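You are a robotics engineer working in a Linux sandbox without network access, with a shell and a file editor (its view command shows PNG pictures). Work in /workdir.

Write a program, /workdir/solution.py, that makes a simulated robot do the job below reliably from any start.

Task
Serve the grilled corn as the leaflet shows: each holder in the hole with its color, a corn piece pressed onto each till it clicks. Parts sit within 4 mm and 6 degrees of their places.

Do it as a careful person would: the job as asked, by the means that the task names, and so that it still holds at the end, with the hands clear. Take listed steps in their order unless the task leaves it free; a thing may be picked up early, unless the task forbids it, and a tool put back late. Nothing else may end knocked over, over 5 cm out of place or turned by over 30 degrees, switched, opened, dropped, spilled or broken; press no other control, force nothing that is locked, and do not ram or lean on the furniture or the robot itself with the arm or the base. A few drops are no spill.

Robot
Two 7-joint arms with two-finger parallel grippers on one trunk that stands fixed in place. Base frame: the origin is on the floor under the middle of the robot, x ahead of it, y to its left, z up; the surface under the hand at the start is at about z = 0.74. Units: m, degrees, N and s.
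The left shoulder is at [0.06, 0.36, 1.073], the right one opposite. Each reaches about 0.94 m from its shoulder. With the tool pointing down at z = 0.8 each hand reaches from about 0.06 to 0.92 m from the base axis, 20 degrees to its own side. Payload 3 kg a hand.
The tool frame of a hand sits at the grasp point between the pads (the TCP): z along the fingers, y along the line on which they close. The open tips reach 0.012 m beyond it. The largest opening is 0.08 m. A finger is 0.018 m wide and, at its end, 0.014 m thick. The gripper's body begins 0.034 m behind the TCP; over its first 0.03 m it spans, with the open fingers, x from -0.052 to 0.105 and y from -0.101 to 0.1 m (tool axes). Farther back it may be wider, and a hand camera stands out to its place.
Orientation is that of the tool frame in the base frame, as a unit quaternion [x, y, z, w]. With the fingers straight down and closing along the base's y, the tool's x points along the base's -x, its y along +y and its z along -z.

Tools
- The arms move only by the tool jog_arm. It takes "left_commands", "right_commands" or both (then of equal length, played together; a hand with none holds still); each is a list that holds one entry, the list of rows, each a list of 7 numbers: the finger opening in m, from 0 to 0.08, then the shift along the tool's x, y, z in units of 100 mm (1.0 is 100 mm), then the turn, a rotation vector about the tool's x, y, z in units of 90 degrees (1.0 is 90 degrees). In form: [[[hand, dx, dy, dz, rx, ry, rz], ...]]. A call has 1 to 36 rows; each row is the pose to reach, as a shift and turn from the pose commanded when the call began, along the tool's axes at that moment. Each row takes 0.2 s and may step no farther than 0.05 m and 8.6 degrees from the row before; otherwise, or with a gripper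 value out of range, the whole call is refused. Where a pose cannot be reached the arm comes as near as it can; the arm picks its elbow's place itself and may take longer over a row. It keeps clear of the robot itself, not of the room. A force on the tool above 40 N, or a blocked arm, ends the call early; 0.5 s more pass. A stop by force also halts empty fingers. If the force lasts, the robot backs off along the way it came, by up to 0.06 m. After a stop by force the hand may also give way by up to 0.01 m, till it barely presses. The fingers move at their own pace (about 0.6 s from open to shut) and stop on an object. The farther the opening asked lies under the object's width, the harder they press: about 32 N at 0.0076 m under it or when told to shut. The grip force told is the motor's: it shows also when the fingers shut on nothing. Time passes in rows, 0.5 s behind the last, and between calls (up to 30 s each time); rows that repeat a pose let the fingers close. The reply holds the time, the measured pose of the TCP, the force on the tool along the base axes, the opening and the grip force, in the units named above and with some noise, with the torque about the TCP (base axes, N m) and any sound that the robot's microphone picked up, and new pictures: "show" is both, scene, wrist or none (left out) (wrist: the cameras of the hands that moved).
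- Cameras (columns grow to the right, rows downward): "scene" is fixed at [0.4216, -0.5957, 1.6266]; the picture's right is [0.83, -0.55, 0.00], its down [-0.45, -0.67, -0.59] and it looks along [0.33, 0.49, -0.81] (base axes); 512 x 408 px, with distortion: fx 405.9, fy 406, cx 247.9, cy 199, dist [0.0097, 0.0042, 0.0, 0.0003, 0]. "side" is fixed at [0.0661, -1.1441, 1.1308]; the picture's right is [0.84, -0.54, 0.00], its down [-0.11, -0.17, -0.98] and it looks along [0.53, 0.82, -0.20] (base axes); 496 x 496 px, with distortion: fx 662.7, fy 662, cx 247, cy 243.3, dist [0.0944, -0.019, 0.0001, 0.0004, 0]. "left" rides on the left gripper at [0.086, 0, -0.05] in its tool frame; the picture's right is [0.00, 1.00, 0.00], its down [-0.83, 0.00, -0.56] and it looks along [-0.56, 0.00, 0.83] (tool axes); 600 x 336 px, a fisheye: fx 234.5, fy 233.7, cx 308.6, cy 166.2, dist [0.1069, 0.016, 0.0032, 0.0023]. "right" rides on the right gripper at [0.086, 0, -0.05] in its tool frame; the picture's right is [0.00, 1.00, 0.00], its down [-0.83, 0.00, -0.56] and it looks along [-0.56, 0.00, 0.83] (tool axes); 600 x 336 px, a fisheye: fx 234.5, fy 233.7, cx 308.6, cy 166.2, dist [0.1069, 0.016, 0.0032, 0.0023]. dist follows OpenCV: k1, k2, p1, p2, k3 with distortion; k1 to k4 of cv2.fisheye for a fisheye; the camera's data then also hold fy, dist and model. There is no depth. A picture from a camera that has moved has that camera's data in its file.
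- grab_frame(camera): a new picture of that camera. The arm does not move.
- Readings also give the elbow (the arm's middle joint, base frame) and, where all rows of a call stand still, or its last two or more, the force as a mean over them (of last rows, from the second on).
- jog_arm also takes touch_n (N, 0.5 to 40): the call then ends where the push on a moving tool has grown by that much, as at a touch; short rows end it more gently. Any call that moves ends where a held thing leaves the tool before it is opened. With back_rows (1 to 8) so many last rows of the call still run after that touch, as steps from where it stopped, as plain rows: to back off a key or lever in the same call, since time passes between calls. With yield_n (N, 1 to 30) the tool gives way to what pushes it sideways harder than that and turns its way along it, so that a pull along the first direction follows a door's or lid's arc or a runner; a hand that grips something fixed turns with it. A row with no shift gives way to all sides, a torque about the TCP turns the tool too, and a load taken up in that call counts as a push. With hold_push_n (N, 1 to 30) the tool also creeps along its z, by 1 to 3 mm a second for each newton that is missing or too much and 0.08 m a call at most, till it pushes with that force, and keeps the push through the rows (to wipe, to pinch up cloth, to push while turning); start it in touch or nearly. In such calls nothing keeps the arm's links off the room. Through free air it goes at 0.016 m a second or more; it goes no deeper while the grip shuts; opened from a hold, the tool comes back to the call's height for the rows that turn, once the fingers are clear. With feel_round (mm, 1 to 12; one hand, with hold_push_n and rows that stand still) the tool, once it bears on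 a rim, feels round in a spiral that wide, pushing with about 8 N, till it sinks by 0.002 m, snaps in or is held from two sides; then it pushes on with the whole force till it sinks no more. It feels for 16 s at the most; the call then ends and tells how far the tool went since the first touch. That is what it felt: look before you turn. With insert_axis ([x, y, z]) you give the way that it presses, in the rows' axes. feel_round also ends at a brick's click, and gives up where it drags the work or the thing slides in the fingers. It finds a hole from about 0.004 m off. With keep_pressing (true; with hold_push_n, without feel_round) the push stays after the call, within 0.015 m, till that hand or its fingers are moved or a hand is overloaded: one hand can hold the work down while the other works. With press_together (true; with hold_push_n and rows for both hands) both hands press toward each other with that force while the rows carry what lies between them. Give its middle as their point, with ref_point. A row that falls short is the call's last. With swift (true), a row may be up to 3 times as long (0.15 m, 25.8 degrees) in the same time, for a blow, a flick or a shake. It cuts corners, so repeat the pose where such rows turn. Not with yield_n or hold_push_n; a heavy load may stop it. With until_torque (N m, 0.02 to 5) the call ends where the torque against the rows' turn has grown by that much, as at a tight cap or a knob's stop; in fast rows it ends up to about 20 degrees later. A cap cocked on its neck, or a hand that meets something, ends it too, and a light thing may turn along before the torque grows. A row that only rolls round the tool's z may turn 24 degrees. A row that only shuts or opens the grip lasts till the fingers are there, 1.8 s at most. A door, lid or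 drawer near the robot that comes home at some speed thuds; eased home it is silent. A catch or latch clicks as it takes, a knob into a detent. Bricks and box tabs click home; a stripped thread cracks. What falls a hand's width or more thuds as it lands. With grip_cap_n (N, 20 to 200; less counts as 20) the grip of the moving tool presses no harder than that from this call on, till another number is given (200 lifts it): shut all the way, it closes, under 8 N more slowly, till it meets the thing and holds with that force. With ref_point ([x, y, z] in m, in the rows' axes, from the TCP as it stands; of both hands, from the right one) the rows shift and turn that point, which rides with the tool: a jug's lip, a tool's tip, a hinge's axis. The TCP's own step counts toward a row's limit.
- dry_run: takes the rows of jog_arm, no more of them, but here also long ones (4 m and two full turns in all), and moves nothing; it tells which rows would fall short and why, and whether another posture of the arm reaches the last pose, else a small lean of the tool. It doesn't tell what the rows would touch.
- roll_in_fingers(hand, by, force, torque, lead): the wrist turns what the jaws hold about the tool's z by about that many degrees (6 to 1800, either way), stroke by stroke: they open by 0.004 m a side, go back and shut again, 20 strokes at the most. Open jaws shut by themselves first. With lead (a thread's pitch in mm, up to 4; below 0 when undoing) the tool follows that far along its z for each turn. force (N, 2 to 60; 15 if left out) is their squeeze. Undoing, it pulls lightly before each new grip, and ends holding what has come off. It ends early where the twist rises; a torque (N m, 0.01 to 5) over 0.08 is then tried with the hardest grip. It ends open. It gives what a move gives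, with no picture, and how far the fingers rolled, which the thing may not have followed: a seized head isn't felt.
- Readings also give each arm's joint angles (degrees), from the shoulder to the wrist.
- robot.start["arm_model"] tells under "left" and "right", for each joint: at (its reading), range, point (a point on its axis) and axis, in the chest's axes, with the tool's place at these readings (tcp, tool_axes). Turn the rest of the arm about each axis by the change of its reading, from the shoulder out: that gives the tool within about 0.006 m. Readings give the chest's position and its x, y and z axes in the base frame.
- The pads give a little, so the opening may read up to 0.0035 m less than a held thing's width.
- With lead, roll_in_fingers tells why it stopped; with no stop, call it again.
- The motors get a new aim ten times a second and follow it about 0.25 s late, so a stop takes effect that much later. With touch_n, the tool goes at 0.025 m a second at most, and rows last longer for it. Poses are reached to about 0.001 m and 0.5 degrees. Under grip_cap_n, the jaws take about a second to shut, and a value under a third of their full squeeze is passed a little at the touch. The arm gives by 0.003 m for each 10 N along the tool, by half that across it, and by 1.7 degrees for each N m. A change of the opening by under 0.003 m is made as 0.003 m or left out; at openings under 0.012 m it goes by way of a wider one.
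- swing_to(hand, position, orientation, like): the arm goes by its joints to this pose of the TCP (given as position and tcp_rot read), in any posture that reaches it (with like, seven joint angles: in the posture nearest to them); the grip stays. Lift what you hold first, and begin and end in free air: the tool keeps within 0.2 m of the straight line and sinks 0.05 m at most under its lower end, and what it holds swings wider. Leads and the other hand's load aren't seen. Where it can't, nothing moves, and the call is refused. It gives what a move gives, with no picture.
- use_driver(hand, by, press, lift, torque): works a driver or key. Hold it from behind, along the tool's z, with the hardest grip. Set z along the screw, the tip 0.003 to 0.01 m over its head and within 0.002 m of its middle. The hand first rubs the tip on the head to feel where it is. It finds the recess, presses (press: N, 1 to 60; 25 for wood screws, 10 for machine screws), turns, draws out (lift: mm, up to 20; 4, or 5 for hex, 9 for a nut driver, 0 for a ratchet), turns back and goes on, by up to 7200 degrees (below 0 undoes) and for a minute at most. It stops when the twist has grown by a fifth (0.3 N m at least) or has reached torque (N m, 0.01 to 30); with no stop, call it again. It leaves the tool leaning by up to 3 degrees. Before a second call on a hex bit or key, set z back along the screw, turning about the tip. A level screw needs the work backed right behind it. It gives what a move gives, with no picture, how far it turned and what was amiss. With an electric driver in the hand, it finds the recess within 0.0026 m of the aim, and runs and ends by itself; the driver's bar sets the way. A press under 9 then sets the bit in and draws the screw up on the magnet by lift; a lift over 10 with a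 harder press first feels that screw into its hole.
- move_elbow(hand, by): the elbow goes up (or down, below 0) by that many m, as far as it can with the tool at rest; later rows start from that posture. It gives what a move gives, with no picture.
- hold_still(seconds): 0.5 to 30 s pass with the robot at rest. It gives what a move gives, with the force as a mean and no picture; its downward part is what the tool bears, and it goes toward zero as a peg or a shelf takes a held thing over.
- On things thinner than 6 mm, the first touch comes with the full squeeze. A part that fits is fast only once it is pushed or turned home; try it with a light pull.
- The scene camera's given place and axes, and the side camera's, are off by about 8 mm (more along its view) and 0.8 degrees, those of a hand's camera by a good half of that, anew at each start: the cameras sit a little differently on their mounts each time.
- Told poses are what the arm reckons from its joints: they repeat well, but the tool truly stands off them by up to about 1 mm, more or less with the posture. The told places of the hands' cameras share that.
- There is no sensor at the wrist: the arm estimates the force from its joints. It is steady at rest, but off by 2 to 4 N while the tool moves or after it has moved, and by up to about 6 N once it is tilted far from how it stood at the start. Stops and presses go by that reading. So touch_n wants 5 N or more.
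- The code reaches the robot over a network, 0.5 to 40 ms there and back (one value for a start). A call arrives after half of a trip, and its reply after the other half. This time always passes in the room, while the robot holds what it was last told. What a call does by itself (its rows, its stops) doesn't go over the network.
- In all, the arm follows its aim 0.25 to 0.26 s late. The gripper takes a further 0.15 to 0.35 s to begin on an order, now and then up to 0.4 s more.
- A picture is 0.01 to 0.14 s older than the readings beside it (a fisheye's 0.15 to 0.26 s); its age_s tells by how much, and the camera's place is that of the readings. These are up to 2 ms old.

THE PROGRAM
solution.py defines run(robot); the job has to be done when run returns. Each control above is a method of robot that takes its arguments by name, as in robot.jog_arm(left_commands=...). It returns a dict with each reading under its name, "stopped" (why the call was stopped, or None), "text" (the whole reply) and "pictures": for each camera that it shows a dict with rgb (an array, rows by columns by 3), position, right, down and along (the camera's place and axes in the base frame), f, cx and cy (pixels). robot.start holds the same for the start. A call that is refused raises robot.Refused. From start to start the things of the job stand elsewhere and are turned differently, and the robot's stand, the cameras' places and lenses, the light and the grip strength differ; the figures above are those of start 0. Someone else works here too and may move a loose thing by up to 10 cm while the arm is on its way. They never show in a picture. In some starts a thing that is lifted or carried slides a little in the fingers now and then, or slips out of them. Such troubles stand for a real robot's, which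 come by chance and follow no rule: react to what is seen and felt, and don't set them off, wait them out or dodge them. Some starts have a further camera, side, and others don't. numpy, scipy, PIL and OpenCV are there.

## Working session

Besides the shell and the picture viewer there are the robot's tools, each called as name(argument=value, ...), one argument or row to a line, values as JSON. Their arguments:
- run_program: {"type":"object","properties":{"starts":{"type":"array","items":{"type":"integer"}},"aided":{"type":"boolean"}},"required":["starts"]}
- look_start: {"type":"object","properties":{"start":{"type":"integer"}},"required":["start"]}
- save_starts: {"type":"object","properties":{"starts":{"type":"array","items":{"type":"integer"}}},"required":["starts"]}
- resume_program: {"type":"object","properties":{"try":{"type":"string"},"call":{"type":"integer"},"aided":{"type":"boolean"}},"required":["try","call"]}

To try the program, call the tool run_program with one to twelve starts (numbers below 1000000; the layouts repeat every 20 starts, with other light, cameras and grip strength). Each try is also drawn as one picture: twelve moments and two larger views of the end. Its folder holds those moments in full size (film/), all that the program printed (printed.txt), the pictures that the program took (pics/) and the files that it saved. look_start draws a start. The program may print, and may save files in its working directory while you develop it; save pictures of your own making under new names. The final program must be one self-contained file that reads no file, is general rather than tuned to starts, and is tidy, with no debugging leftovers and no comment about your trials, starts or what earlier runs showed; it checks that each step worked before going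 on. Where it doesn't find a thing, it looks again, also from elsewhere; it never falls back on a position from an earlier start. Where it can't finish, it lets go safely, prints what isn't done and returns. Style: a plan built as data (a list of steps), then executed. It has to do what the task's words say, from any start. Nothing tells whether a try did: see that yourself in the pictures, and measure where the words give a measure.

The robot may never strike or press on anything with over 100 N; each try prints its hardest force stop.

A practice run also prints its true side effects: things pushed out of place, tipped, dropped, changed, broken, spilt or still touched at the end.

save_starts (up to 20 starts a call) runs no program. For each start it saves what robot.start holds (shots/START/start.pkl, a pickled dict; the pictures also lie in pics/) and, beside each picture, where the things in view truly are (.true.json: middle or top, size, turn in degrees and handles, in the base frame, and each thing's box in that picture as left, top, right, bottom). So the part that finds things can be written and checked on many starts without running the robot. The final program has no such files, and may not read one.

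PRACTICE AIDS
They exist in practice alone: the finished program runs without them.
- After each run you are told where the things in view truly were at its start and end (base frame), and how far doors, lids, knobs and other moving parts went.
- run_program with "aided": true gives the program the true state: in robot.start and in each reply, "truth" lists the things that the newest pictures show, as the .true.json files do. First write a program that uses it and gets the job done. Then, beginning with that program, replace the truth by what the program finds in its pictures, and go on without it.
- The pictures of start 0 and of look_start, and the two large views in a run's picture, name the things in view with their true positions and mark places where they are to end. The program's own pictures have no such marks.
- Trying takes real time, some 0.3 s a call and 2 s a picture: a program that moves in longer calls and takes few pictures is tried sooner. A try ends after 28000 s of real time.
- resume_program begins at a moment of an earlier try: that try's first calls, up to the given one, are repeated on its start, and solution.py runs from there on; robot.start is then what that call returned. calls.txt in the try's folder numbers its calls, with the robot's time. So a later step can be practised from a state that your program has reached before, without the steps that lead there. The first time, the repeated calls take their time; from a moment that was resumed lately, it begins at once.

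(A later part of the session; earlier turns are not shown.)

```bash
cd /workdir; ls; wc -l src/*.py; cat dev/build.sh; cat src/a_head.py
```

```text
__pycache__
dev
pics
runs
shots
solution.py
src
src_v1
start0
view
  189 src/a_head.py
  460 src/b_vision.py
  241 src/c_arm.py
  123 src/d_plan.py
  529 src/e_job.py
 1542 total
#!/bin/bash
cd /workdir; cat src/*.py dev/trace.py > solution.py; python3 -m py_compile solution.py && wc -l solution.py
"""Serve grilled corn: each holder in the hole of its colour, then a corn piece clicked onto each.

The hand cameras find everything. They are first calibrated on the coloured rings of the stand.
Lengths are in m and angles in degrees, in the robot's base frame unless a name says otherwise.
"""
import copy
import itertools
import math
from collections import Counter
from dataclasses import dataclass, replace
from functools import cached_property

import cv2
import numpy as np
from scipy.optimize import least_squares, linear_sum_assignment
from scipy.spatial.transform import Rotation

UP = np.array([0.0, 0.0, 1.0])
TABLE = 0.74
TRAY_FLOOR, TRAY_RIM, SOCKET_TOP = TABLE + 0.004, TABLE + 0.011, TABLE + 0.024
STAND_LENGTH, STAND_WIDTH, STAND_TOP = 0.31, 0.12, TABLE + 0.047
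HOLES = np.array([[-0.12, 0.025, 0], [-0.06, -0.025, 0], [0, 0.025, 0], [0.06, -0.025, 0], [0.12, 0.025, 0]])
HOLE_DEPTH = 0.032
HEAD_TOP = 0.074    # where a corn piece sits on a holder, over the holder's bottom end
COLOURS = ("red", "white", "blue", "green", "purple")
WORK_AREA = ((0.33, 0.92), (-0.72, 0.72))


class Trouble(Exception):
    """Something did not go as expected; the step may be tried again."""


class Slip(Trouble):
    """The held part is no longer between the fingers."""


# ---------------------------------------------------------------- geometry

def unit(v):
    return v / (np.linalg.norm(v, axis=-1, keepdims=True) + 1e-12)


def dot(a, b):
    return np.sum(a * b, axis=-1, keepdims=True)


def turn(axis, degrees):
    """The rotation matrix about a unit axis."""
    x, y, z = map(float, axis)
    c, s = math.cos(math.radians(degrees)), math.sin(math.radians(degrees))
    k = 1 - c
    return np.array([[k * x * x + c, k * x * y - s * z, k * x * z + s * y],
                     [k * x * y + s * z, k * y * y + c, k * y * z - s * x],
                     [k * x * z - s * y, k * y * z + s * x, k * z * z + c]])


def level(heading):
    """Horizontal unit vector(s) of a heading."""
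    a = np.radians(heading)
    return np.stack([np.cos(a), np.sin(a), np.zeros_like(a)], -1)


def heading_of(v):
    return np.degrees(np.arctan2(v[1], v[0]))


def angle_between(a, b):
    return np.degrees(np.arccos(np.clip(np.dot(a, b), -1, 1)))


def at_height(point, z):
    return np.array([point[0], point[1], z])


def apart(a, b):
    """Horizontal distance."""
    return float(np.hypot(a[0] - b[0], a[1] - b[1]))


def tool_axes(yaw, pitch=0.0):
    """Fingers down; at yaw 0 the camera is on the robot's side; a positive pitch raises the camera."""
    return turn(UP, yaw) @ turn((0, 1, 0), 180 + pitch)


@dataclass(frozen=True)
class Shape:
    """A turned body. Heights count along its axis from the bottom end."""
    rims: tuple       # (height, radius, +1 / -1 for a face that looks up / down, 0 for a flat ring)
    sides: tuple      # (height, radius) where the flanks are looked for
    solid: tuple      # (height, radius) of balls that fill the body
    probe: tuple      # (height, radius) of a place that is sure to show the body's colour
    length: float
    widths: tuple     # what the fingers may read when they hold it


RING = Shape(rims=((0, 0.019, 0), (0, -0.0075, 0)), sides=(), solid=(), probe=(0, 0.013), length=0, widths=())
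HOLDER = Shape(rims=((0.0015, 0.0066, -1), (0.062, 0.012, -1), (0.072, 0.012, 1)),
               sides=tuple((h, 0.0068) for h in np.linspace(0.004, 0.05, 10)) + ((0.065, 0.012), (0.069, 0.012)),
               solid=((0.007, 0.008), (0.022, 0.008), (0.037, 0.008), (0.052, 0.008), (0.066, 0.013),
                      (0.082, 0.004), (0.092, 0.004), (0.102, 0.004), (0.111, 0.003)),
               probe=(0.066, 0.006), length=0.114, widths=(0.0044, 0.0136))
HOLDER_IN_RING = replace(HOLDER, rims=((HOLE_DEPTH, 0.019, 0), *HOLDER.rims[1:]), sides=HOLDER.sides[-2:])
CORN = Shape(rims=((0, 0.023, -1), (0.072, 0.023, 1)),
             sides=tuple((h, 0.0235) for h in np.linspace(0.005, 0.067, 8)),
             solid=((0.016, 0.026), (0.036, 0.026), (0.052, 0.027)),
             probe=(0.036, 0.016), length=0.072, widths=(0.045, 0.049, 0.071))


@dataclass(eq=False)
class Part:
    shape: Shape
    colour: str
    foot: np.ndarray      # middle of the bottom end
    axis: np.ndarray      # from the bottom end to the top
    score: float = 0.0    # how well it matched the pictures, 1 at best
    end_known: bool = False    # for lying corn: whether it was seen which end has the bore

    def at(self, height):
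        return self.foot + height * self.axis

    @property
    def middle(self):
        return self.at(self.shape.length / 2)

    @property
    def lying(self):
        return abs(self.axis[2]) < 0.7

    @property
    def leaning(self):
        """Lying, or standing askew."""
        return abs(self.axis[2]) < 0.985

    def flipped(self):
        return replace(self, foot=self.at(self.shape.length), axis=-self.axis)

    def balls(self):
        return np.array([[*self.at(h), r] for h, r in self.shape.solid])


@dataclass
class Stand:
    centre: np.ndarray    # middle of the top face
    yaw: float
    colours: tuple = ()

    def place(self, points):
        return self.centre + points @ turn(UP, self.yaw).T

    def covers(self, points):
        local = np.abs((points - self.centre) @ turn(UP, self.yaw))
        return (local[..., 0] < STAND_LENGTH / 2) & (local[..., 1] < STAND_WIDTH / 2)

    def hole(self, colour):
        return self.place(HOLES[self.colours.index(colour)])

    def ring(self, colour):
        return Part(RING, colour, self.hole(colour), UP)

    def seat(self, shape, hole, colour):
        """A holder in the hole of one colour, or a corn piece on that holder."""
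        return Part(shape, colour, self.hole(hole) + UP * (HEAD_TOP * (shape is CORN) - HOLE_DEPTH), UP)

    def balls(self):
        x, y = np.meshgrid(np.linspace(-1, 1, 17) * (STAND_LENGTH / 2 - 0.007), np.linspace(-1, 1, 7) * (STAND_WIDTH / 2 - 0.007))
        return np.insert(self.place(np.stack([x.ravel(), y.ravel(), np.full(x.size, -0.011)], -1)), 3, 0.012, axis=1)


def hand_boxes(opening):
    """The hand as boxes (low corner, high corner) in the tool frame; the first four are the fingers."""
    w = opening / 2
    return np.array([[[-0.009, w, -0.012], [0.009, w + 0.014, 0.012]],
                     [[-0.009, -w - 0.014, -0.012], [0.009, -w, 0.012]],
                     [[-0.011, w, -0.034], [0.011, w + 0.027, -0.012]],
                     [[-0.011, -w - 0.027, -0.034], [0.011, -w, -0.012]],
                     [[-0.022, -0.102, -0.06], [0.022, 0.102, -0.034]],
                     [[-0.03, -0.104, -0.11], [0.03, 0.104, -0.06]],
                     [[-0.054, -0.025, -0.085], [-0.02, 0.025, -0.044]],
                     [[0.074, -0.015, -0.085], [0.112, 0.015, -0.048]],
                     [[0.03, -0.015, -0.1], [0.08, 0.015, -0.068]],
                     [[-0.046, -0.095, -0.15], [0.046, 0.095, -0.11]],
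                     [[-0.06, -0.06, -0.29], [0.06, 0.06, -0.15]]])


def box_corners(boxes):
    pick = np.array(list(itertools.product((0, 1), repeat=3)))
    return boxes[:, pick, np.arange(3)]
```

```bash
cd /workdir; cat src/b_vision.py
```

```text
# ---------------------------------------------------------------- pictures

# Hue, its spread and the least saturation.
HUES = {"red": (358, 9, 0.43), "green": (128, 42, 0.25), "blue": (219, 17, 0.30), "purple": (282, 34, 0.18),
        "wood": (17, 8, 0.20), "yellow": (47, 10, 0.50), "lemon": (58, 12, 0.22)}


def ramp(x, low, high):
    return np.clip((x - low) / (high - low), 0, 1)


def with_round_holes_filled(found):
    contours, tree = cv2.findContours((found > 0.8).astype(np.uint8), cv2.RETR_CCOMP, cv2.CHAIN_APPROX_NONE)
    for i, contour in enumerate(contours):
        if tree[0, i, 3] >= 0 and cv2.contourArea(contour) > 0.8 * cv2.contourArea(cv2.convexHull(contour)):
            cv2.fillPoly(found, [contour], 1.0)
    return found


class Camera:
    """What is learnt about a hand camera: its colour cast, and how it truly sits on its mount."""

    def __init__(self):
        self.gain = None
        self.mount = np.zeros(6)    # shift (m) and turn (rad) in the camera's own axes

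    def balance(self, rgb):
        """Scales the colours so that the grey table looks grey."""
        rgb = rgb.astype(np.float32) / 255
        if self.gain is None:
            hsv = cv2.cvtColor(rgb, cv2.COLOR_RGB2HSV)
            self.gain = 0.65 / np.median(rgb[(hsv[..., 1] < 0.2) & (hsv[..., 2] > 0.3)], axis=0)
        return rgb * self.gain


class Picture:
    def __init__(self, shot, camera, tcp, axes, opening):
        self.shot, self.camera, self.tcp, self.axes, self.opening = shot, camera, tcp, axes, opening
        self.rgb = camera.balance(shot["rgb"])
        self.maps, self.stand = {}, None
        self.clear = self.unhidden()

    def pose(self):
        told = np.array([self.shot[k] for k in ("right", "down", "along")])
        mount = self.camera.mount
        return self.shot["position"] + mount[:3] @ told, cv2.Rodrigues(mount[3:])[0] @ told

    def project(self, points):
        position, axes = self.pose()
        local = (points - position) @ axes.T
        radius = np.hypot(local[..., 0], local[..., 1]) + 1e-9
        angle = np.arctan2(radius, local[..., 2])
        bent = angle * np.polyval([*self.shot["dist"][3::-1], 1.0], angle * angle)
        scale = (bent / radius)[..., None] * [self.shot["f"], self.shot["fy"]]
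        return local[..., :2] * scale + [self.shot["cx"], self.shot["cy"]]

    def unhidden(self):
        """1 where the picture shows the room, 0 outside the lens and on the hand's own fingers."""
        mask = np.zeros(self.rgb.shape[:2], np.uint8)
        cv2.circle(mask, (round(self.shot["cx"]), round(self.shot["cy"])), round(1.2 * self.shot["f"]), 1, -1)
        for corners in box_corners(hand_boxes(self.opening)[:4]):
            pixels = self.project(self.tcp + corners @ self.axes.T)
            cv2.fillConvexPoly(mask, cv2.convexHull(pixels.round().astype(np.int32)), 0)
        mask[-25:] = 0
        return cv2.erode(mask, np.ones((5, 5)), borderValue=0).astype(np.float32)

    def without(self, parts, stand=None):
        """The picture with these parts, and with what lies behind the stand, left out of all matches."""
        rest = copy.copy(self)
        rest.clear, rest.stand = self.clear.copy(), stand
        for ball in (ball for part in parts for ball in part.balls()):
            points = ball[:3] + ball[3] * np.concatenate([level(np.arange(0, 360, 30)), [UP, -UP]])
            cv2.fillConvexPoly(rest.clear, cv2.convexHull(self.project(points).round().astype(np.int32)), 0)
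        return rest

    def map(self, colour):
        """How much each pixel looks like the colour, from 0 to 1."""
        if colour not in self.maps:
            rgb = cv2.GaussianBlur(self.rgb, (0, 0), 0.6)
            hue, saturation, value = cv2.split(cv2.cvtColor(rgb, cv2.COLOR_RGB2HSV))
            not_lilac = ramp((rgb[..., ::2].min(-1) - rgb[..., 1]) / (value + 0.01), 0.06, 0.03)
            if colour == "white":
                found = ramp(saturation, 0.42, 0.30) * ramp(value, 0.28, 0.42) * (1 - self.map("wood")) * not_lilac
            elif colour == "table":
                found = ramp(saturation, 0.40, 0.28) * ramp(value, 0.26, 0.34) * ramp(value, 0.95, 0.85) * not_lilac
            elif colour == "corn":    # where it is over-exposed it looks lemon; its pale core counts too
                glare = ramp(self.shot["rgb"][..., 0].astype(np.float32), 232, 246)
                found = with_round_holes_filled(np.maximum(self.map("yellow"), glare * self.map("lemon")))
            elif colour == "kernels":
                found = np.log(value + 0.05) - cv2.GaussianBlur(np.log(value + 0.05), (0, 0), 6)
            elif colour == "bright":    # white, and lighter than what lies around it
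                found = self.map("white") * ramp(cv2.morphologyEx(value, cv2.MORPH_TOPHAT, np.ones((21, 21))) / (value + 0.01), 0.08, 0.18)
            elif colour == "dark":
                found = ramp(value, 0.36, 0.24) * ramp(saturation * value, 0.12, 0.07)
            else:
                centre, spread, least = HUES[colour]
                found = (ramp(np.abs((hue - centre + 180) % 360 - 180), spread + 6, spread)
                         * ramp(saturation, least, least + 0.15) * ramp(saturation * value, 0.04, 0.09))
            self.maps[colour] = found.astype(np.float32)
        return self.maps[colour]

    def read(self, image, pixels):
        """The image's values at an array of pixels, 0 outside of it."""
        count = pixels.size // 2
        rows = np.resize(pixels.astype(np.float32), (count // 256 + 1, 256, 2))
        values = cv2.remap(image, rows, None, cv2.INTER_LINEAR).reshape(-1, *image.shape[2:])
        return values[:count].reshape(pixels.shape[:-1] + image.shape[2:])

    def shows(self, points, pixels):
        """Whether points, which fall on these pixels, are in view."""
        shown = self.read(self.clear, pixels)
        if self.stand is not None:
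            eye = self.pose()[0]
            at_top = eye + (points - eye) * (STAND_TOP - eye[2]) / np.minimum(points[..., 2:] - eye[2], -0.001)
            shown = shown * ~(self.stand.covers(at_top) & (points[..., 2] < STAND_TOP - 0.005))
        return shown

    def seen(self, colour, points):
        """The colour's map at an array of points, and whether they are in view."""
        pixels = self.project(points)
        return self.read(self.map(colour), pixels), self.shows(points, pixels)


def table_grid(step, z, area=WORK_AREA):
    x, y = np.meshgrid(np.arange(*area[0], step), np.arange(*area[1], step))
    return np.stack([x, y, np.full_like(x, z)], -1)


def seen_in_all(pictures, colour, points):
    """The colour's map at the points, as a mean over the pictures that show them."""
    found, shown = np.array([picture.seen(colour, points) for picture in pictures]).swapaxes(0, 1)
    return (found * shown).sum(0) / (shown.sum(0) + 0.05)


def seen_around(pictures, colour, centres, radius):
    return seen_in_all(pictures, colour, centres[:, None] + radius * level(np.arange(0, 360, 45))).mean(1)


# ---------------------------------------------------------------- matching outlines

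def outline(shape, feet, axes, eye):
    """For many poses of a shape: points of its outline as seen from eye, the way out, and which count."""
    feet, axes = feet[:, None], axes[:, None]
    towards = eye - feet
    front = towards - dot(towards, axes) * axes
    reach = np.linalg.norm(front, axis=-1, keepdims=True) + 1e-9
    front = front / reach
    side = np.cross(axes, front)
    around = (np.arange(20)[:, None] + 0.5) * np.pi / 10
    radial = np.cos(around) * front + np.sin(around) * side
    points, ways, counts = [], [], []
    for height, radius, face in shape.rims:
        points.append(feet + height * axes + radius * radial)
        across, along = dot(eye - points[-1], radial), dot(eye - points[-1], axes)
        ways.append(np.sign(along) * unit(along * radial - across * axes))
        counts.append(across * along * face <= 0)
    if shape.sides:
        height, radius = np.array(shape.sides).T[..., None]
        sine = np.minimum(radius / reach, 1)
        for sign in (-1, 1):
            ways.append(sine * front + sign * np.sqrt(1 - sine ** 2) * side)
            points.append(feet + height * axes + radius * ways[-1])
            counts.append(sine < 1)
    return np.concatenate(points, 1), np.concatenate(ways, 1), np.concatenate(counts, 1)[..., 0]


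def match(pictures, part, feet, axes, margin, above=0.0):
    """For each pose of the part: how well its outline's points fit (1 each at best), and how many are in view.

    A margin of some pixels compares the colours inside and outside the outline; margin 0 rates
    the contrast right on it. What lies under the height `above` is hidden.
    """
    total, weight = 0.0, 0.0
    for picture in pictures:
        eye = picture.pose()[0]
        points, ways, counts = outline(part.shape, feet, axes, eye)
        pixels = picture.project(points)
        normals = unit(picture.project(points + 0.0005 * ways) - pixels)
        counts = counts * (points[..., 2] > above) * picture.shows(points, pixels)
        colour, offsets = picture.map(part.colour), max(margin, 1.0) * normals
        inside = picture.read(colour, pixels - max(margin, 2.0) * normals)
        contrast = np.linalg.norm(picture.read(picture.rgb, pixels + offsets) - picture.read(picture.rgb, pixels - offsets), axis=-1)
        if margin:
            same = ramp(contrast, 0.3, 0.08) if part.colour == "white" else picture.read(colour, pixels + offsets)
            fit = inside * (2 - 0.7 * same) - 1
        else:
            fit = (0.2 + 0.8 * inside) * np.tanh(2.5 * contrast)
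        total, weight = total + (fit * counts).sum(1), weight + counts.sum(1)
    return total, weight


def rating(pictures, part, feet, axes, margin, above=0.0):
    """The mean fit of the outline; poses that are hardly in view rate low."""
    total, weight = match(pictures, part, feet, axes, margin, above)
    return total / np.maximum(weight, 22)


def pixel_size(pictures, point):
    return min(np.linalg.norm(picture.pose()[0] - point) / picture.shot["f"] for picture in pictures)


def search(score, count, span, widest):
    """Coarse-to-fine search over `count` amounts from -1 to 1, where 1 is `span` pixels."""
    steps = 9 if count < 3 else 7
    grid = np.array(list(itertools.product(np.linspace(-1, 1, steps), repeat=count)))
    best, scale = np.zeros(count), 1.0
    while scale * span > 0.15:
        margin = 0 if scale * span < 2.5 else min(max(scale * span / 3, 2.5), widest)
        amounts = best + scale * grid
        best, scale = amounts[score(amounts, margin).argmax()], scale * 0.4
    return best


def refine(pictures, part, shifts, turns=(), pivot=None, above=0.0, stiffness=0.0):
    """The pose near the part's that fits best. Shifts and turns (rotation vectors) span the search."""
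    pivot = part.middle if pivot is None else pivot
    shifts, turns = np.reshape(shifts, (-1, 3)), np.reshape(turns, (-1, 3))
    pixel = pixel_size(pictures, part.middle)
    widest = max(0.7 * min(abs(rim[1]) for rim in part.shape.rims) / pixel, 1.5)

    def poses(amounts):
        rotations = Rotation.from_rotvec(amounts[:, len(shifts):] @ turns, degrees=True)
        return pivot + amounts[:, :len(shifts)] @ shifts + rotations.apply(part.foot - pivot), rotations.apply(part.axis)

    def score(amounts, margin):
        return match(pictures, part, *poses(amounts), margin, above)[0] - stiffness * np.sum(amounts ** 2, 1)

    best = search(score, len(shifts) + len(turns), np.linalg.norm(shifts, axis=1).max() / pixel, widest)
    feet, axes = poses(best[None])
    margin = min(widest, max(3.0, 0.0025 / pixel))
    return replace(part, foot=feet[0], axis=axes[0], score=rating(pictures, part, feet, axes, margin, above)[0])


def on_table(reach):
    return reach * np.eye(3)[:2]


# ---------------------------------------------------------------- the stand

def locate_stand(pictures, yaws=range(0, 360, 5)):
    """The score and the pose at which a wooden top with five coloured rings fits best."""
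    step, half = 0.006, 31
    grid = table_grid(step, STAND_TOP, ((0.2, 1.05), (-0.7, 0.7)))
    wood = seen_in_all(pictures, "wood", grid)
    paint = np.max([seen_in_all(pictures, colour, grid) for colour in COLOURS], axis=0)
    offsets = table_grid(1, 0, ((-half, half + 1),) * 2) * step
    best = (-np.inf, None)
    for yaw in yaws:
        local = offsets @ turn(UP, yaw)
        beyond = np.maximum(np.abs(local[..., 0]) - STAND_LENGTH / 2, np.abs(local[..., 1]) - STAND_WIDTH / 2)
        from_hole = np.linalg.norm(local[:, :, None] - HOLES, axis=-1).min(-1)
        rings, top, border = (from_hole > 0.007) & (from_hole < 0.019), (beyond < 0) & (from_hole > 0.023), abs(beyond - 0.014) < 0.01
        rings, top, border = (mask.astype(np.float32) / mask.sum() for mask in (rings, top, border))
        scores = (cv2.filter2D(wood, -1, top - rings - 0.5 * border, borderType=cv2.BORDER_CONSTANT)
                  + cv2.filter2D(paint, -1, rings - top, borderType=cv2.BORDER_CONSTANT))
        if scores.max() > best[0]:
            best = (scores.max(), Stand(grid.reshape(-1, 3)[scores.argmax()], yaw))
    return best


def refine_stand(pictures, stand, done):
    """The score and the pose near the given one at which the stand, with what is on it, fits best."""
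    parts = [stand.seat(CORN, hole, "corn") if hole in done[CORN]
             else replace(stand.seat(HOLDER, hole, hole), shape=HOLDER_IN_RING) if hole in done[HOLDER]
             else stand.ring(hole) for hole in COLOURS]

    def score(amounts, margin):
        rotations = Rotation.from_rotvec(amounts[:, 2:] * 6 * UP, degrees=True)
        centres, axes = stand.centre + amounts[:, :2] @ on_table(0.012), np.tile(UP, (len(amounts), 1))
        return sum(match(pictures, part, centres + rotations.apply(part.foot - stand.centre), axes, margin)[0] for part in parts)

    best = search(score, 3, 0.012 / pixel_size(pictures, stand.centre), 3.0)
    return score(best[None], 3.0)[0], replace(stand, centre=stand.centre + best[:2] @ on_table(0.012), yaw=stand.yaw + 6 * best[2])


def ring_colours(pictures, stand):
    """The colour of each hole's ring."""
    shares = np.array([seen_around(pictures, colour, stand.place(HOLES), 0.013) for colour in COLOURS]).T
    return tuple(COLOURS[i] for i in linear_sum_assignment(-shares)[1])


def sight_rings(picture, stand, reach):
    """The rings that are plain to see near their expected places, as (hole's number, ring)."""
    rings = [refine([picture], stand.ring(colour), on_table(reach)) for colour in stand.colours]
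    return [(i, ring) for i, ring in enumerate(rings) if ring.score > 0.7
            and picture.seen("wood", ring.foot + 0.02 * level(np.arange(0, 360, 30))[None])[1].min() > 0.9]


def calibrate(camera, pictures, stand):
    """Fits the camera's mount and the stand's pose to several views; also gives the misfit in pixels."""
    sightings = []

    def misfit(x):
        camera.mount = x[:6]
        holes = Stand(x[6:9], x[9]).place(HOLES)
        errors = [(picture.project(holes[numbers]) - pixels).ravel() for picture, numbers, pixels in sightings]
        return np.concatenate([*errors, x[:3] / 0.02, x[3:6] / 0.025, [(x[8] - STAND_TOP) / 0.001]])

    for reach in (0.016, 0.005):
        sightings.clear()
        for picture in pictures:
            rings = sight_rings(picture, stand, reach)
            if rings:
                sightings.append((picture, [i for i, _ in rings], picture.project(np.array([r.foot for _, r in rings]))))
        if sum(len(numbers) for _, numbers, _ in sightings) < 12:
            return stand, np.inf
        fit = least_squares(misfit, [*camera.mount, *stand.centre, stand.yaw], loss="soft_l1", f_scale=0.5,
                            x_scale=[0.001] * 9 + [0.1])
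        camera.mount, stand = fit.x[:6], replace(stand, centre=fit.x[6:9], yaw=fit.x[9])
    return stand, np.percentile(np.abs(fit.fun[:-7]), 85)


# ---------------------------------------------------------------- holders and corn

def resting(shape, spots, heading=None):
    """Feet and axes of a shape that stands, or lies along a heading, with its probe over spots of a floor."""
    if heading is None:
        return spots, np.broadcast_to(UP, spots.shape)
    axis, height = (level(heading), 0.0235) if shape is CORN else (unit(level(heading) + 0.08 * UP), 0.012)
    return spots + height * UP - shape.probe[0] * axis, np.broadcast_to(axis, spots.shape)


def sunk(part):
    """How deep a holder stands in a socket or a hole."""
    if part.shape is HOLDER and not part.lying:
        for bottom, top in ((TRAY_FLOOR, SOCKET_TOP), (STAND_TOP - HOLE_DEPTH, STAND_TOP)):
            if abs(part.foot[2] - bottom) < 0.003:
                return top - bottom
    return 0.0


def hidden_under(part):
    """Under this height a standing holder is inside something, or takes on the colour of its floor."""
    return part.foot[2] + max(1.1 * sunk(part), 0.02) if part.shape is HOLDER and not part.lying else 0.0


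def settle(pictures, part, reach):
    """Refines the pose of a part that rests on something."""
    return refine(pictures, part, on_table(reach), [14 * UP] if part.lying else [], above=hidden_under(part))


def settle_propped(pictures, part):
    """The part as it is or, if that fits better, propped up on something like the rim of a tray."""
    if part.score > 0.88 or not (part.lying or part.shape is CORN):
        return part
    middle, axis, half, chance = part.middle, part.axis, part.shape.length / 2, np.random.default_rng(0)
    for spread in 0.005 * 0.8 ** np.arange(9):
        middles, axes = middle + chance.normal(0, spread, (200, 3)), unit(axis + chance.normal(0, 35 * spread, (200, 3)))
        best = np.argsort(-rating(pictures, part, middles - half * axes, axes, 2.0))[:10]
        middle, axis = middles[best].mean(0), unit(axes[best].mean(0))
    propped = settle(pictures, replace(part, foot=middle - half * axis, axis=axis), 0.002)
    return propped if propped.score > part.score + 0.03 and propped.leaning and middle[2] > part.middle[2] - 0.003 else part


def overlap(a, b):
    first, second = a.balls(), b.balls()
    distances = np.linalg.norm(first[:, None, :3] - second[:, :3], axis=-1)
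    return np.any(distances < 0.72 * (first[:, 3:] + second[:, 3]))


def distinct(parts, most):
    """The best parts that match well enough and do not overlap."""
    found = []
    for part in sorted(parts, key=lambda p: -p.score):
        if part.score > 0.55 and not any(overlap(part, other) for other in found):
            found.append(part)
    return found[:most]


def guesses(pictures, shape, colour, floor, headings):
    """The best poses over the spots of a floor: standing (the heading None) or lying along the headings."""
    height, radius = shape.probe
    feet, axes = resting(shape, floor, headings[0])
    centres, key = feet + height * axes, "bright" if colour == "white" else colour
    likely = seen_in_all(pictures, key, centres + radius * level(0)) > 0.3
    likely[likely] = seen_around(pictures, key, centres[likely], radius) > 0.45
    for heading in headings:
        feet, axes = resting(shape, floor[likely], heading)
        feet = feet[seen_in_all(pictures, colour, feet + 0.03 * axes) > 0.4]
        if len(feet):
            model = Part(shape, colour, feet[0], axes[0])
            scores = rating(pictures, model, feet, axes[:len(feet)], 3.0 if shape is CORN else 2.0, hidden_under(model))
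            yield from (replace(model, foot=feet[i], score=scores[i]) for i in np.argsort(-scores)[:400] if scores[i] > 0.1)


def find_parts(pictures, shape, colour, floor, most, lying=True):
    """Candidates for the parts of one colour that rest on a floor. A lying corn piece may be end for end."""
    left = list(guesses(pictures, shape, colour, floor, [None]))
    if lying:
        left += guesses(pictures, shape, colour, floor, range(0, 180, 15) if shape is CORN else range(0, 360, 10))
    left.sort(key=lambda guess: -guess.score)
    tried = []
    while left and len(tried) < 2 * most + 2:
        guess = left[0]
        tried.append(settle_propped(pictures, settle(pictures, guess, 0.008)))
        left = [g for g in left if g.lying != guess.lying or apart(g.middle, guess.middle) > 0.028]
    return tried


def holder_in_hand(picture, holder):
    """The pose of a held holder, which may have slid down between the pads.

    The rims tell that; the flanks only tell the place along the line on which the fingers close.
    """
    closing, rims = picture.axes[:, 1], replace(holder, shape=replace(HOLDER, sides=()))
    fits = []
    for slid in np.arange(0, 0.031, 0.006):
        fit = refine([picture], replace(rims, foot=holder.at(-slid)), [0.001 * np.cross(closing, holder.axis), 0.003 * holder.axis],
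                     [2.5 * closing], picture.tcp, stiffness=1.0)
        fits.append(refine([picture], replace(fit, shape=HOLDER), [0.002 * closing]))
        if fits[0].score > 0.9:
            break
    return max(fits, key=lambda fit: fit.score + 0.04 * (fit is fits[0]))


def corn_in_hand(picture, before, corn):
    """The pose of a held corn piece, from its kernels as the picture before the grip showed them."""
    def pattern(of, points):
        pixels = of.project(of.tcp + points @ of.axes.T)
        values = of.read(of.map("kernels"), pixels)
        return unit(values - values.mean(-1, keepdims=True))

    foot, axis = (corn.foot - before.tcp) @ before.axes, corn.axis @ before.axes
    eye, closing = (before.pose()[0] - before.tcp) @ before.axes - foot, np.array([0.0, 1.0, 0.0])
    front, across = unit(eye - np.dot(eye, axis) * axis), np.cross(closing, axis)
    height, around = (grid.reshape(-1, 1) for grid in np.meshgrid(np.arange(0.003, 0.07, 0.0016), np.arange(-0.7, 0.71, 0.1)))
    points = foot + height * axis + 0.0225 * (np.cos(around) * front + np.sin(around) * np.cross(axis, front))
    points = points[before.seen("corn", before.tcp + points @ before.axes.T)[1] > 0.9]
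    known, ways = pattern(before, points), np.array([axis, closing, across]) / 1000

    def shifted(amounts, what):
        """Amounts: mm along the piece, along the closing line and across, and degrees about that line."""
        rotations = Rotation.from_rotvec(amounts[:, 3:] * closing, degrees=True).as_matrix()
        return what @ rotations.swapaxes(1, 2) + (amounts[:, :3] @ ways)[:, None]

    def misfit(amounts):
        return np.concatenate([pattern(picture, shifted(amounts[None], points))[0] - known, amounts / [300, 300, 20, 300]])

    grid = np.array(list(itertools.product(np.arange(-30, 6.1, 1.2), np.arange(-4.5, 4.6, 1.5), [0], np.arange(-9, 9.1, 1))))
    firsts = grid[np.argsort(-pattern(picture, shifted(grid, points)) @ known)[:8]]
    best = min((least_squares(misfit, first, jac=slopes(misfit)) for first in firsts), key=lambda fit: fit.cost)
    ends = shifted(best.x[None], np.array([foot, foot + axis]))[0]
    return replace(corn, foot=picture.tcp + picture.axes @ (ends[0] * [1, 0, 1]), axis=picture.axes @ (ends[1] - ends[0]),
                   score=1 - best.cost)


def slopes(function, step=0.15):
    return lambda x: np.array([function(x + d) - function(x - d) for d in step * np.eye(len(x))]).T / (2 * step)


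def bore_darkness(picture, centre, normal):
    """How much darker the middle of a corn piece's end face is than the core around it."""
    across = unit(np.cross(normal, picture.pose()[0] - centre))
    a, b = np.meshgrid(*[np.arange(-0.012, 0.0121, 0.001)] * 2)
    points = centre + a[..., None] * across + b[..., None] * np.cross(normal, across)
    light = cv2.GaussianBlur(picture.read(picture.rgb, picture.project(points)).mean(-1), (0, 0), 1.2)
    radius = np.hypot(a, b)
    return 1 - light[radius < 0.005].min() / np.median(light[abs(radius - 0.009) < 0.002])
```

```bash
cd /workdir; cat src/c_arm.py src/d_plan.py
```

```text
# ---------------------------------------------------------------- arms

REACH = 0.795    # from the shoulder to the wrist


@dataclass(frozen=True)
class Pose:
    tcp: np.ndarray
    yaw: float
    pitch: float = 0.0

    @cached_property
    def axes(self):
        return tool_axes(self.yaw, self.pitch)

    @property
    def wrist(self):
        return self.tcp - 0.207 * self.axes[:, 2]

    def raised(self, by):
        return replace(self, tcp=self.tcp + by * UP)

    def backed(self, by):
        return replace(self, tcp=self.tcp - by * self.axes[:, 2])

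    def at_height(self, z):
        return replace(self, tcp=at_height(self.tcp, z))

    def towards(self, other, share):
        return Pose(self.tcp + share * (other.tcp - self.tcp), self.yaw + share * (other.yaw - self.yaw),
                    self.pitch + share * (other.pitch - self.pitch))


@dataclass(frozen=True)
class Grip:
    """How a part sits in the hand: its foot in the tool frame, and the pitch at which it is upright."""
    foot: tuple
    lean: float

    @classmethod
    def at(cls, height, lean, short=0.0):
        """The grip at that height on the part, with the TCP stopping short of its axis."""
        return cls(tuple(short * UP - height * cls((), lean).axis), lean)

    @classmethod
    def of(cls, part, tcp, axes):
        axis = part.axis @ axes
        return cls(tuple((part.foot - tcp) @ axes), np.degrees(np.arctan2(axis[0], -axis[2])))

    @property
    def axis(self):
        return np.array([np.sin(np.radians(self.lean)), 0, -np.cos(np.radians(self.lean))])

    def shut_on(self, part, tcp, axes):
        """The grip that results when the fingers shut on the part, which brings it to their middle."""
        grip = self.of(part, tcp, axes)
        return replace(grip, foot=(grip.foot[0], 0.0, grip.foot[2]))

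    def holding(self, part, tcp, axes):
        return replace(part, foot=tcp + axes @ self.foot, axis=axes @ self.axis)

    def pose(self, part, yaw):
        """The hand's pose on a part, at the yaw nearest to the given one that suits the part's axis."""
        if part.leaning:
            yaw += (heading_of(part.axis) - yaw + 90) % 180 - 90
        tilt = np.degrees(np.arctan2(part.axis @ level(yaw), part.axis[2]))
        pitch = (self.lean + tilt + 180) % 360 - 180
        return Pose(part.foot - tool_axes(yaw, pitch) @ self.foot, yaw, pitch)


@dataclass(frozen=True)
class EndGrip(Grip):
    """On the two ends of a lying corn piece, which leaves the hand's pitch free."""
    foot: tuple = (0.0, -CORN.length / 2, 0.0)
    lean: float = 90
    pitch: float = 0.0

    @property
    def axis(self):
        return np.array([0.0, 1.0, 0.0])

    def shut_on(self, part, tcp, axes):
        return self

    def pose(self, part, yaw):
        return Pose(part.middle + 0.003 * UP, yaw + (heading_of(part.axis) - yaw) % 180 - 90, self.pitch)


class Arm:
    def __init__(self, robot, side):
        self.robot, self.side, self.camera = robot, side, Camera()
        model, chest = robot.start["arm_model"][side], np.array(robot.start["chest axes"])
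        self.model = {key: np.array(model[key]) @ chest for key in ("point", "axis", "tcp", "tool_axes")}
        self.model["axis"] = unit(self.model["axis"])
        for key in ("point", "tcp"):
            self.model[key] += robot.start["chest position"]
        self.zero, self.limits = np.array(model["at"]), np.array(model["range"])
        self.shoulder, self.sense = self.model["point"][0], np.sign(self.model["axis"][0][2])
        self.pose = Pose(np.zeros(3), 0.0)
        self.read(robot.start)
        self.opening, self.clicks, self.bumps = min(self.width, 0.08), 0, 0

    # -- what the arm can reach

    def azimuth(self, point):
        return heading_of(point - self.shoulder)

    def stretch(self, pose):
        return np.linalg.norm(pose.wrist - self.shoulder)

    def drawn_in(self, pose):
        """The pose or, if that is out of reach, the nearest one at the same height that is not."""
        arm = pose.wrist - self.shoulder
        excess = np.hypot(arm[0], arm[1]) - np.sqrt((REACH - 0.0005) ** 2 - arm[2] ** 2)
        return replace(pose, tcp=pose.tcp - max(excess, 0) * level(heading_of(arm)))

    def forward(self, joints):
        rotation, shift, points, axes = np.eye(3), np.zeros(3), [], []
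        for point, axis, angle in zip(self.model["point"], self.model["axis"], joints - self.zero):
            points.append(rotation @ point + shift)
            axes.append(rotation @ axis)
            rotation = rotation @ turn(axis, angle)
            shift = points[-1] - rotation @ point
        return rotation @ self.model["tcp"] + shift, rotation @ self.model["tool_axes"].T, np.array(points), np.array(axes)

    def joints_for(self, pose):
        """The joint angles for a pose with the elbow on top, or None."""
        if self.stretch(pose) > REACH:
            return None
        azimuth, free, goal = self.azimuth(pose.tcp), [0, 1, 3, 4, 5, 6], pose.axes
        joints = np.array([self.sense * azimuth, 25, 0, 100, 0, 55, self.sense * (azimuth - pose.yaw)])
        for _ in range(30):
            tcp, axes, points, joint_axes = self.forward(joints)
            error = np.concatenate([pose.tcp - tcp, 0.3 * cv2.Rodrigues(goal @ axes.T)[0][:, 0]])
            if np.linalg.norm(error) < 0.0005:
                return joints
            jacobian = np.hstack([np.cross(joint_axes, tcp - points), 0.3 * joint_axes])[free]
            step = np.degrees(np.linalg.solve(jacobian @ jacobian.T + 1e-4 * np.eye(6), jacobian @ error))
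            joints[free] += step * min(1, 20 / np.abs(step).max())
        return None

    def forearm_for(self, pose):
        """Points from the wrist to the elbow at a pose; None if a joint is near its limit, or the elbow nearly straight."""
        joints = self.joints_for(pose)
        if joints is None or np.any(joints < self.limits[:, 0] + 10) or np.any(joints > self.limits[:, 1] - 10):
            return None
        calm = abs(joints[4]) < (100 if joints[5] > 14 else 15)    # a straight wrist must not bend sideways
        return np.linspace(*self.forward(joints)[2][[5, 3]], 5) if joints[3] > 49 and calm else None

    # -- moving

    def read(self, reply):
        self.tcp, self.width = np.array(reply[self.side + "_position"]), reply[self.side + "_width"]
        self.axes, self.joints = Rotation.from_quat(reply[self.side + "_tcp_rot"]).as_matrix(), reply[self.side + "_joint angles"]
        yaw = self.pose.yaw + (heading_of(self.axes[:, 1]) - 90 - self.pose.yaw + 180) % 360 - 180
        self.pose = Pose(self.tcp, yaw, np.degrees(np.arctan2(self.axes[2, 0], -self.axes[2, 2])))

    def command(self, control, **arguments):
        try:
            reply = control(**arguments)
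        except self.robot.Refused as refusal:
            raise Trouble(f"a move was refused: {refusal}") from refusal
        self.read(reply)
        self.clicks += "snap" in reply["text"]
        if "left the tool" in (reply["stopped"] or ""):
            raise Slip("the part slipped out of the fingers")
        return reply

    def jog(self, rows, **options):
        commands = {self.side + "_commands": [[[float(v) for v in (self.opening, *row)] for row in rows]]}
        return self.command(self.robot.jog_arm, **commands, **options)

    def straighten(self):
        """The elbow drifts sideways over many moves; this brings it back on top while the hand stays."""
        like = self.joints_for(self.pose) if abs(self.joints[2]) > 12 else None
        if like is not None and abs(like[0] - self.joints[0]) < 90:
            self.command(self.robot.swing_to, hand=self.side, position=self.tcp.tolist(),
                         orientation=Rotation.from_matrix(self.axes).as_quat().tolist(), like=like.tolist())

    def still(self, rows, **options):
        return self.jog([[0] * 6] * rows, **options)

    def slide(self, goal, step=0.035, **options):
        """Goes straight towards a pose until it is there or is stopped; gives the last reply."""
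        while True:
            start = self.pose
            turning = np.hypot(goal.yaw - start.yaw, goal.pitch - start.pitch)
            count = int(max((np.linalg.norm(goal.tcp - start.tcp) + 0.0026 * turning) / step, turning / 7)) + 1
            poses = [self.drawn_in(start.towards(goal, i / count)) for i in range(1, min(count, 24) + 1)]
            reply = self.jog([[*(pose.tcp - self.tcp) @ self.axes * 10,
                               *Rotation.from_matrix(self.axes.T @ pose.axes).as_rotvec(degrees=True) / 90]
                              for pose in poses], **options)
            if reply["stopped"] or count <= 24 or np.linalg.norm(self.tcp - poses[-1].tcp) > 0.02:
                return reply

    def move(self, goal, within=0.004, step=0.035):
        """Goes to a pose through free air."""
        goal = self.drawn_in(goal)
        for _ in range(3):
            stopped = self.slide(goal, step)["stopped"]
            if stopped:
                self.bumps += 1
                raise Trouble(f"the {self.side} arm was stopped: {stopped}")
            askew = Rotation.from_matrix(self.axes.T @ goal.axes).magnitude()
            if np.linalg.norm(goal.tcp - self.tcp) < within and askew < 8 * within:
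                return
        if np.linalg.norm(goal.tcp - self.tcp) > 0.004 or askew > 0.04:
            raise Trouble(f"the {self.side} arm falls short of a pose")

    def rise(self):
        """Goes straight up, over everything on the table."""
        if self.tcp[2] < 0.96:
            self.slide(self.pose.at_height(0.98), 0.025)

    def feel_towards(self, goal, force=7, step=0.005):
        """Goes slowly to a pose; tells whether it touched something on the way."""
        return bool(self.slide(goal, step, touch_n=force)["stopped"])

    def lower(self, goal, within):
        """Comes down gently over a pose, and then goes to it exactly."""
        self.move(goal.at_height(max(self.tcp[2], goal.tcp[2])))
        if self.feel_towards(goal):
            raise Trouble("the part met something on its way down")
        self.move(goal, within)

    def fingers(self, opening):
        if opening != self.opening:
            self.opening = opening
            self.still(2)

    def release(self):
        self.fingers(min(self.width + 0.02, 0.08))

    def press_down(self, force, rows, **options):
        self.still(rows, hold_push_n=force, insert_axis=[float(v) for v in -UP @ self.axes], **options)

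    def look(self):
        reply = self.still(1, show="wrist")
        return Picture(reply["pictures"][self.side], self.camera, self.tcp, self.axes, self.width)


# ---------------------------------------------------------------- choosing grips and routes

def spike_grip(lean, short=0.0):
    """On a holder's spike, with the finger tips just clear of the head."""
    a = np.radians(abs(lean))
    return Grip.at(HEAD_TOP + 0.0015 + 0.012 * np.cos(a) + 0.009 * np.sin(a), lean, short)


# Small leans lengthen the reach; large ones turn a part between lying and standing.
GRIPS = {HOLDER: [spike_grip(lean) for lean in (0, -8, -14, -20)]
         + [spike_grip(lean, 0.002) for lean in (-41, 65)] + [Grip.at(0.04, 90, 0.005)],
         CORN: [Grip.at(0.052, lean) for lean in (0, -8, -14, -20)]
         + [Grip.at(0.052, lean, 0.004) for lean in (-41, 65)]
         + [Grip.at(0.036, lean, 0.002) for lean in (-90, 90)] + [Grip.at(0.02, 139, 0.004)]}
END_GRIPS = [EndGrip(pitch=pitch) for pitch in (0, -20, 20, -35, 35)]
OPEN_TO_PICK = {HOLDER: 0.03, CORN: 0.08}
OPEN_TO_LEAVE = {HOLDER: 0.025, CORN: 0.066}
LOOK_BACK = {HOLDER: 0.07, CORN: 0.085}    # how far the hand stands back for its look before a pick


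@dataclass(eq=False)
class Transfer:
    """One pick and place: to a hole of the stand or, with no hole, to a spot on the table."""
    arm: Arm
    grip: Grip
    part: Part
    pick: Pose
    goal: Part
    place: Pose
    hole: str
    first_sight: tuple = ()    # the picture just before the grip, and the part in it
    troubles: int = 0


class Planner:
    """Finds hand poses that are in reach and clear of the things on the table."""

    def __init__(self, balls, clutter, far, left):
        self.balls, self.clutter, self.far, self.left = balls, clutter, far, left
        self.known = {}

    @staticmethod
    def gap(pose, boxes, balls):
        local = (balls[:, :3] - pose.tcp) @ pose.axes
        outside = np.maximum(np.maximum(boxes[:, None, 0] - local, local - boxes[:, None, 1]), 0)
        return np.min(np.linalg.norm(outside, axis=-1) - balls[:, 3], initial=1.0)

    def room(self, points):
        """How far the points keep from the leaflet, which leans back behind the work, and from the wall on the left."""
        return min(np.min(self.far + 0.36 * (points[..., 2] - TABLE) - points[..., 0]), np.min(self.left - points[..., 1]))

    def clearance(self, pose, opening):
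        boxes = hand_boxes(opening)
        corners = pose.tcp + box_corners(boxes) @ pose.axes.T
        if corners[:4, :, 2].min() < TABLE + 0.001 or corners[4:, :, 2].min() < TRAY_RIM + 0.002:
            return 0.0
        return min(self.gap(pose, boxes, self.balls), self.room(corners) + 0.01)

    def in_reach(self, arm, pose):
        forearm = arm.forearm_for(pose)
        if forearm is None:
            return False
        gaps = np.min(np.linalg.norm(self.balls[:, :3] - forearm[:, None], axis=-1) - self.balls[:, 3], axis=1)
        return forearm[0, 2] > TABLE + 0.14 and self.room(forearm[0]) > 0.07 and gaps[0] > 0.13 and gaps.min() > 0.09

    def allows(self, arm, pose):
        return self.clearance(pose, arm.opening) > 0.01 and self.in_reach(arm, pose)

    def best_pose(self, arm, part, grip, picking):
        """The (cost, pose) at which to pick up or to put down the part, or None."""
        key = (arm, part, grip, picking)
            self.known[key] = self.seek_pose(*key)

    def seek_pose(self, arm, part, grip, picking):
        azimuth = arm.azimuth(part.middle)
        opening = (OPEN_TO_PICK if picking else OPEN_TO_LEAVE)[part.shape]
        options = []
        for turned in range(-180, 181, 180) if part.leaning else range(-195, 196, 15):
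            pose = grip.pose(part, azimuth + turned)
            if not -43 < pose.pitch < 68:
                continue
            way = [pose, pose.backed(LOOK_BACK[part.shape]) if picking else pose.raised(0.06), pose.raised(0.12)]
            clearance = min(self.clearance(p, opening) for p in way[:2])
            if clearance > 0.003:
                brushes = self.gap(pose, hand_boxes(opening), self.clutter) < 0
                cost = (abs(pose.yaw - azimuth) / 90 + abs(pose.pitch) / 12 + 12 * ramp(clearance, 0.014, 0) ** 2
                        + 3 * brushes + 0.6 * ramp(arm.stretch(pose), 0.7, REACH))
                options.append((cost, way))
        for cost, way in sorted(options, key=lambda option: option[0]):
            if all(self.in_reach(arm, pose) for pose in way):
                return cost, way[0]
        return None

    def transfer(self, holds, part, goal, hole):
        """The (cost, transfer) of the cheapest pick and place, with one (arm, grip) of the holds, to the goal."""
        best = (np.inf, None)
        if hole and part.shape is CORN and part.leaning:    # it is first stood up, and then gripped squarely
            return best
        for arm, grip in holds:
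            if abs(grip.lean) > 25 and not (part.lying or goal.lying):
                continue
            if sum(abs(grip.pose(p, 0).pitch) for p in (part, goal) if not p.leaning) / 12 >= best[0]:
                continue
            pick = self.best_pose(arm, part, grip, picking=True)
            place = pick and self.best_pose(arm, goal, grip, picking=False)
            if place and pick[0] + place[0] < best[0]:
                best = (pick[0] + place[0], Transfer(arm, grip, part, pick[1], goal, place[1], hole))
        return best[0] + 3 * apart(part.middle, goal.middle), best[1]

    def route(self, holds, part, stages):
        """The (cost, first transfer) of the cheapest route through one (pose, hole or None) of each stage."""
        best = (np.inf, None)
        for stop, hole in stages[0]:
            cost, leg = self.transfer(holds, part, stop, hole)
            if cost < best[0] and len(stages) > 1:
                cost += self.route(holds, stop, stages[1:])[0]
            if cost < best[0]:
                best = (cost, leg)
        return best
```

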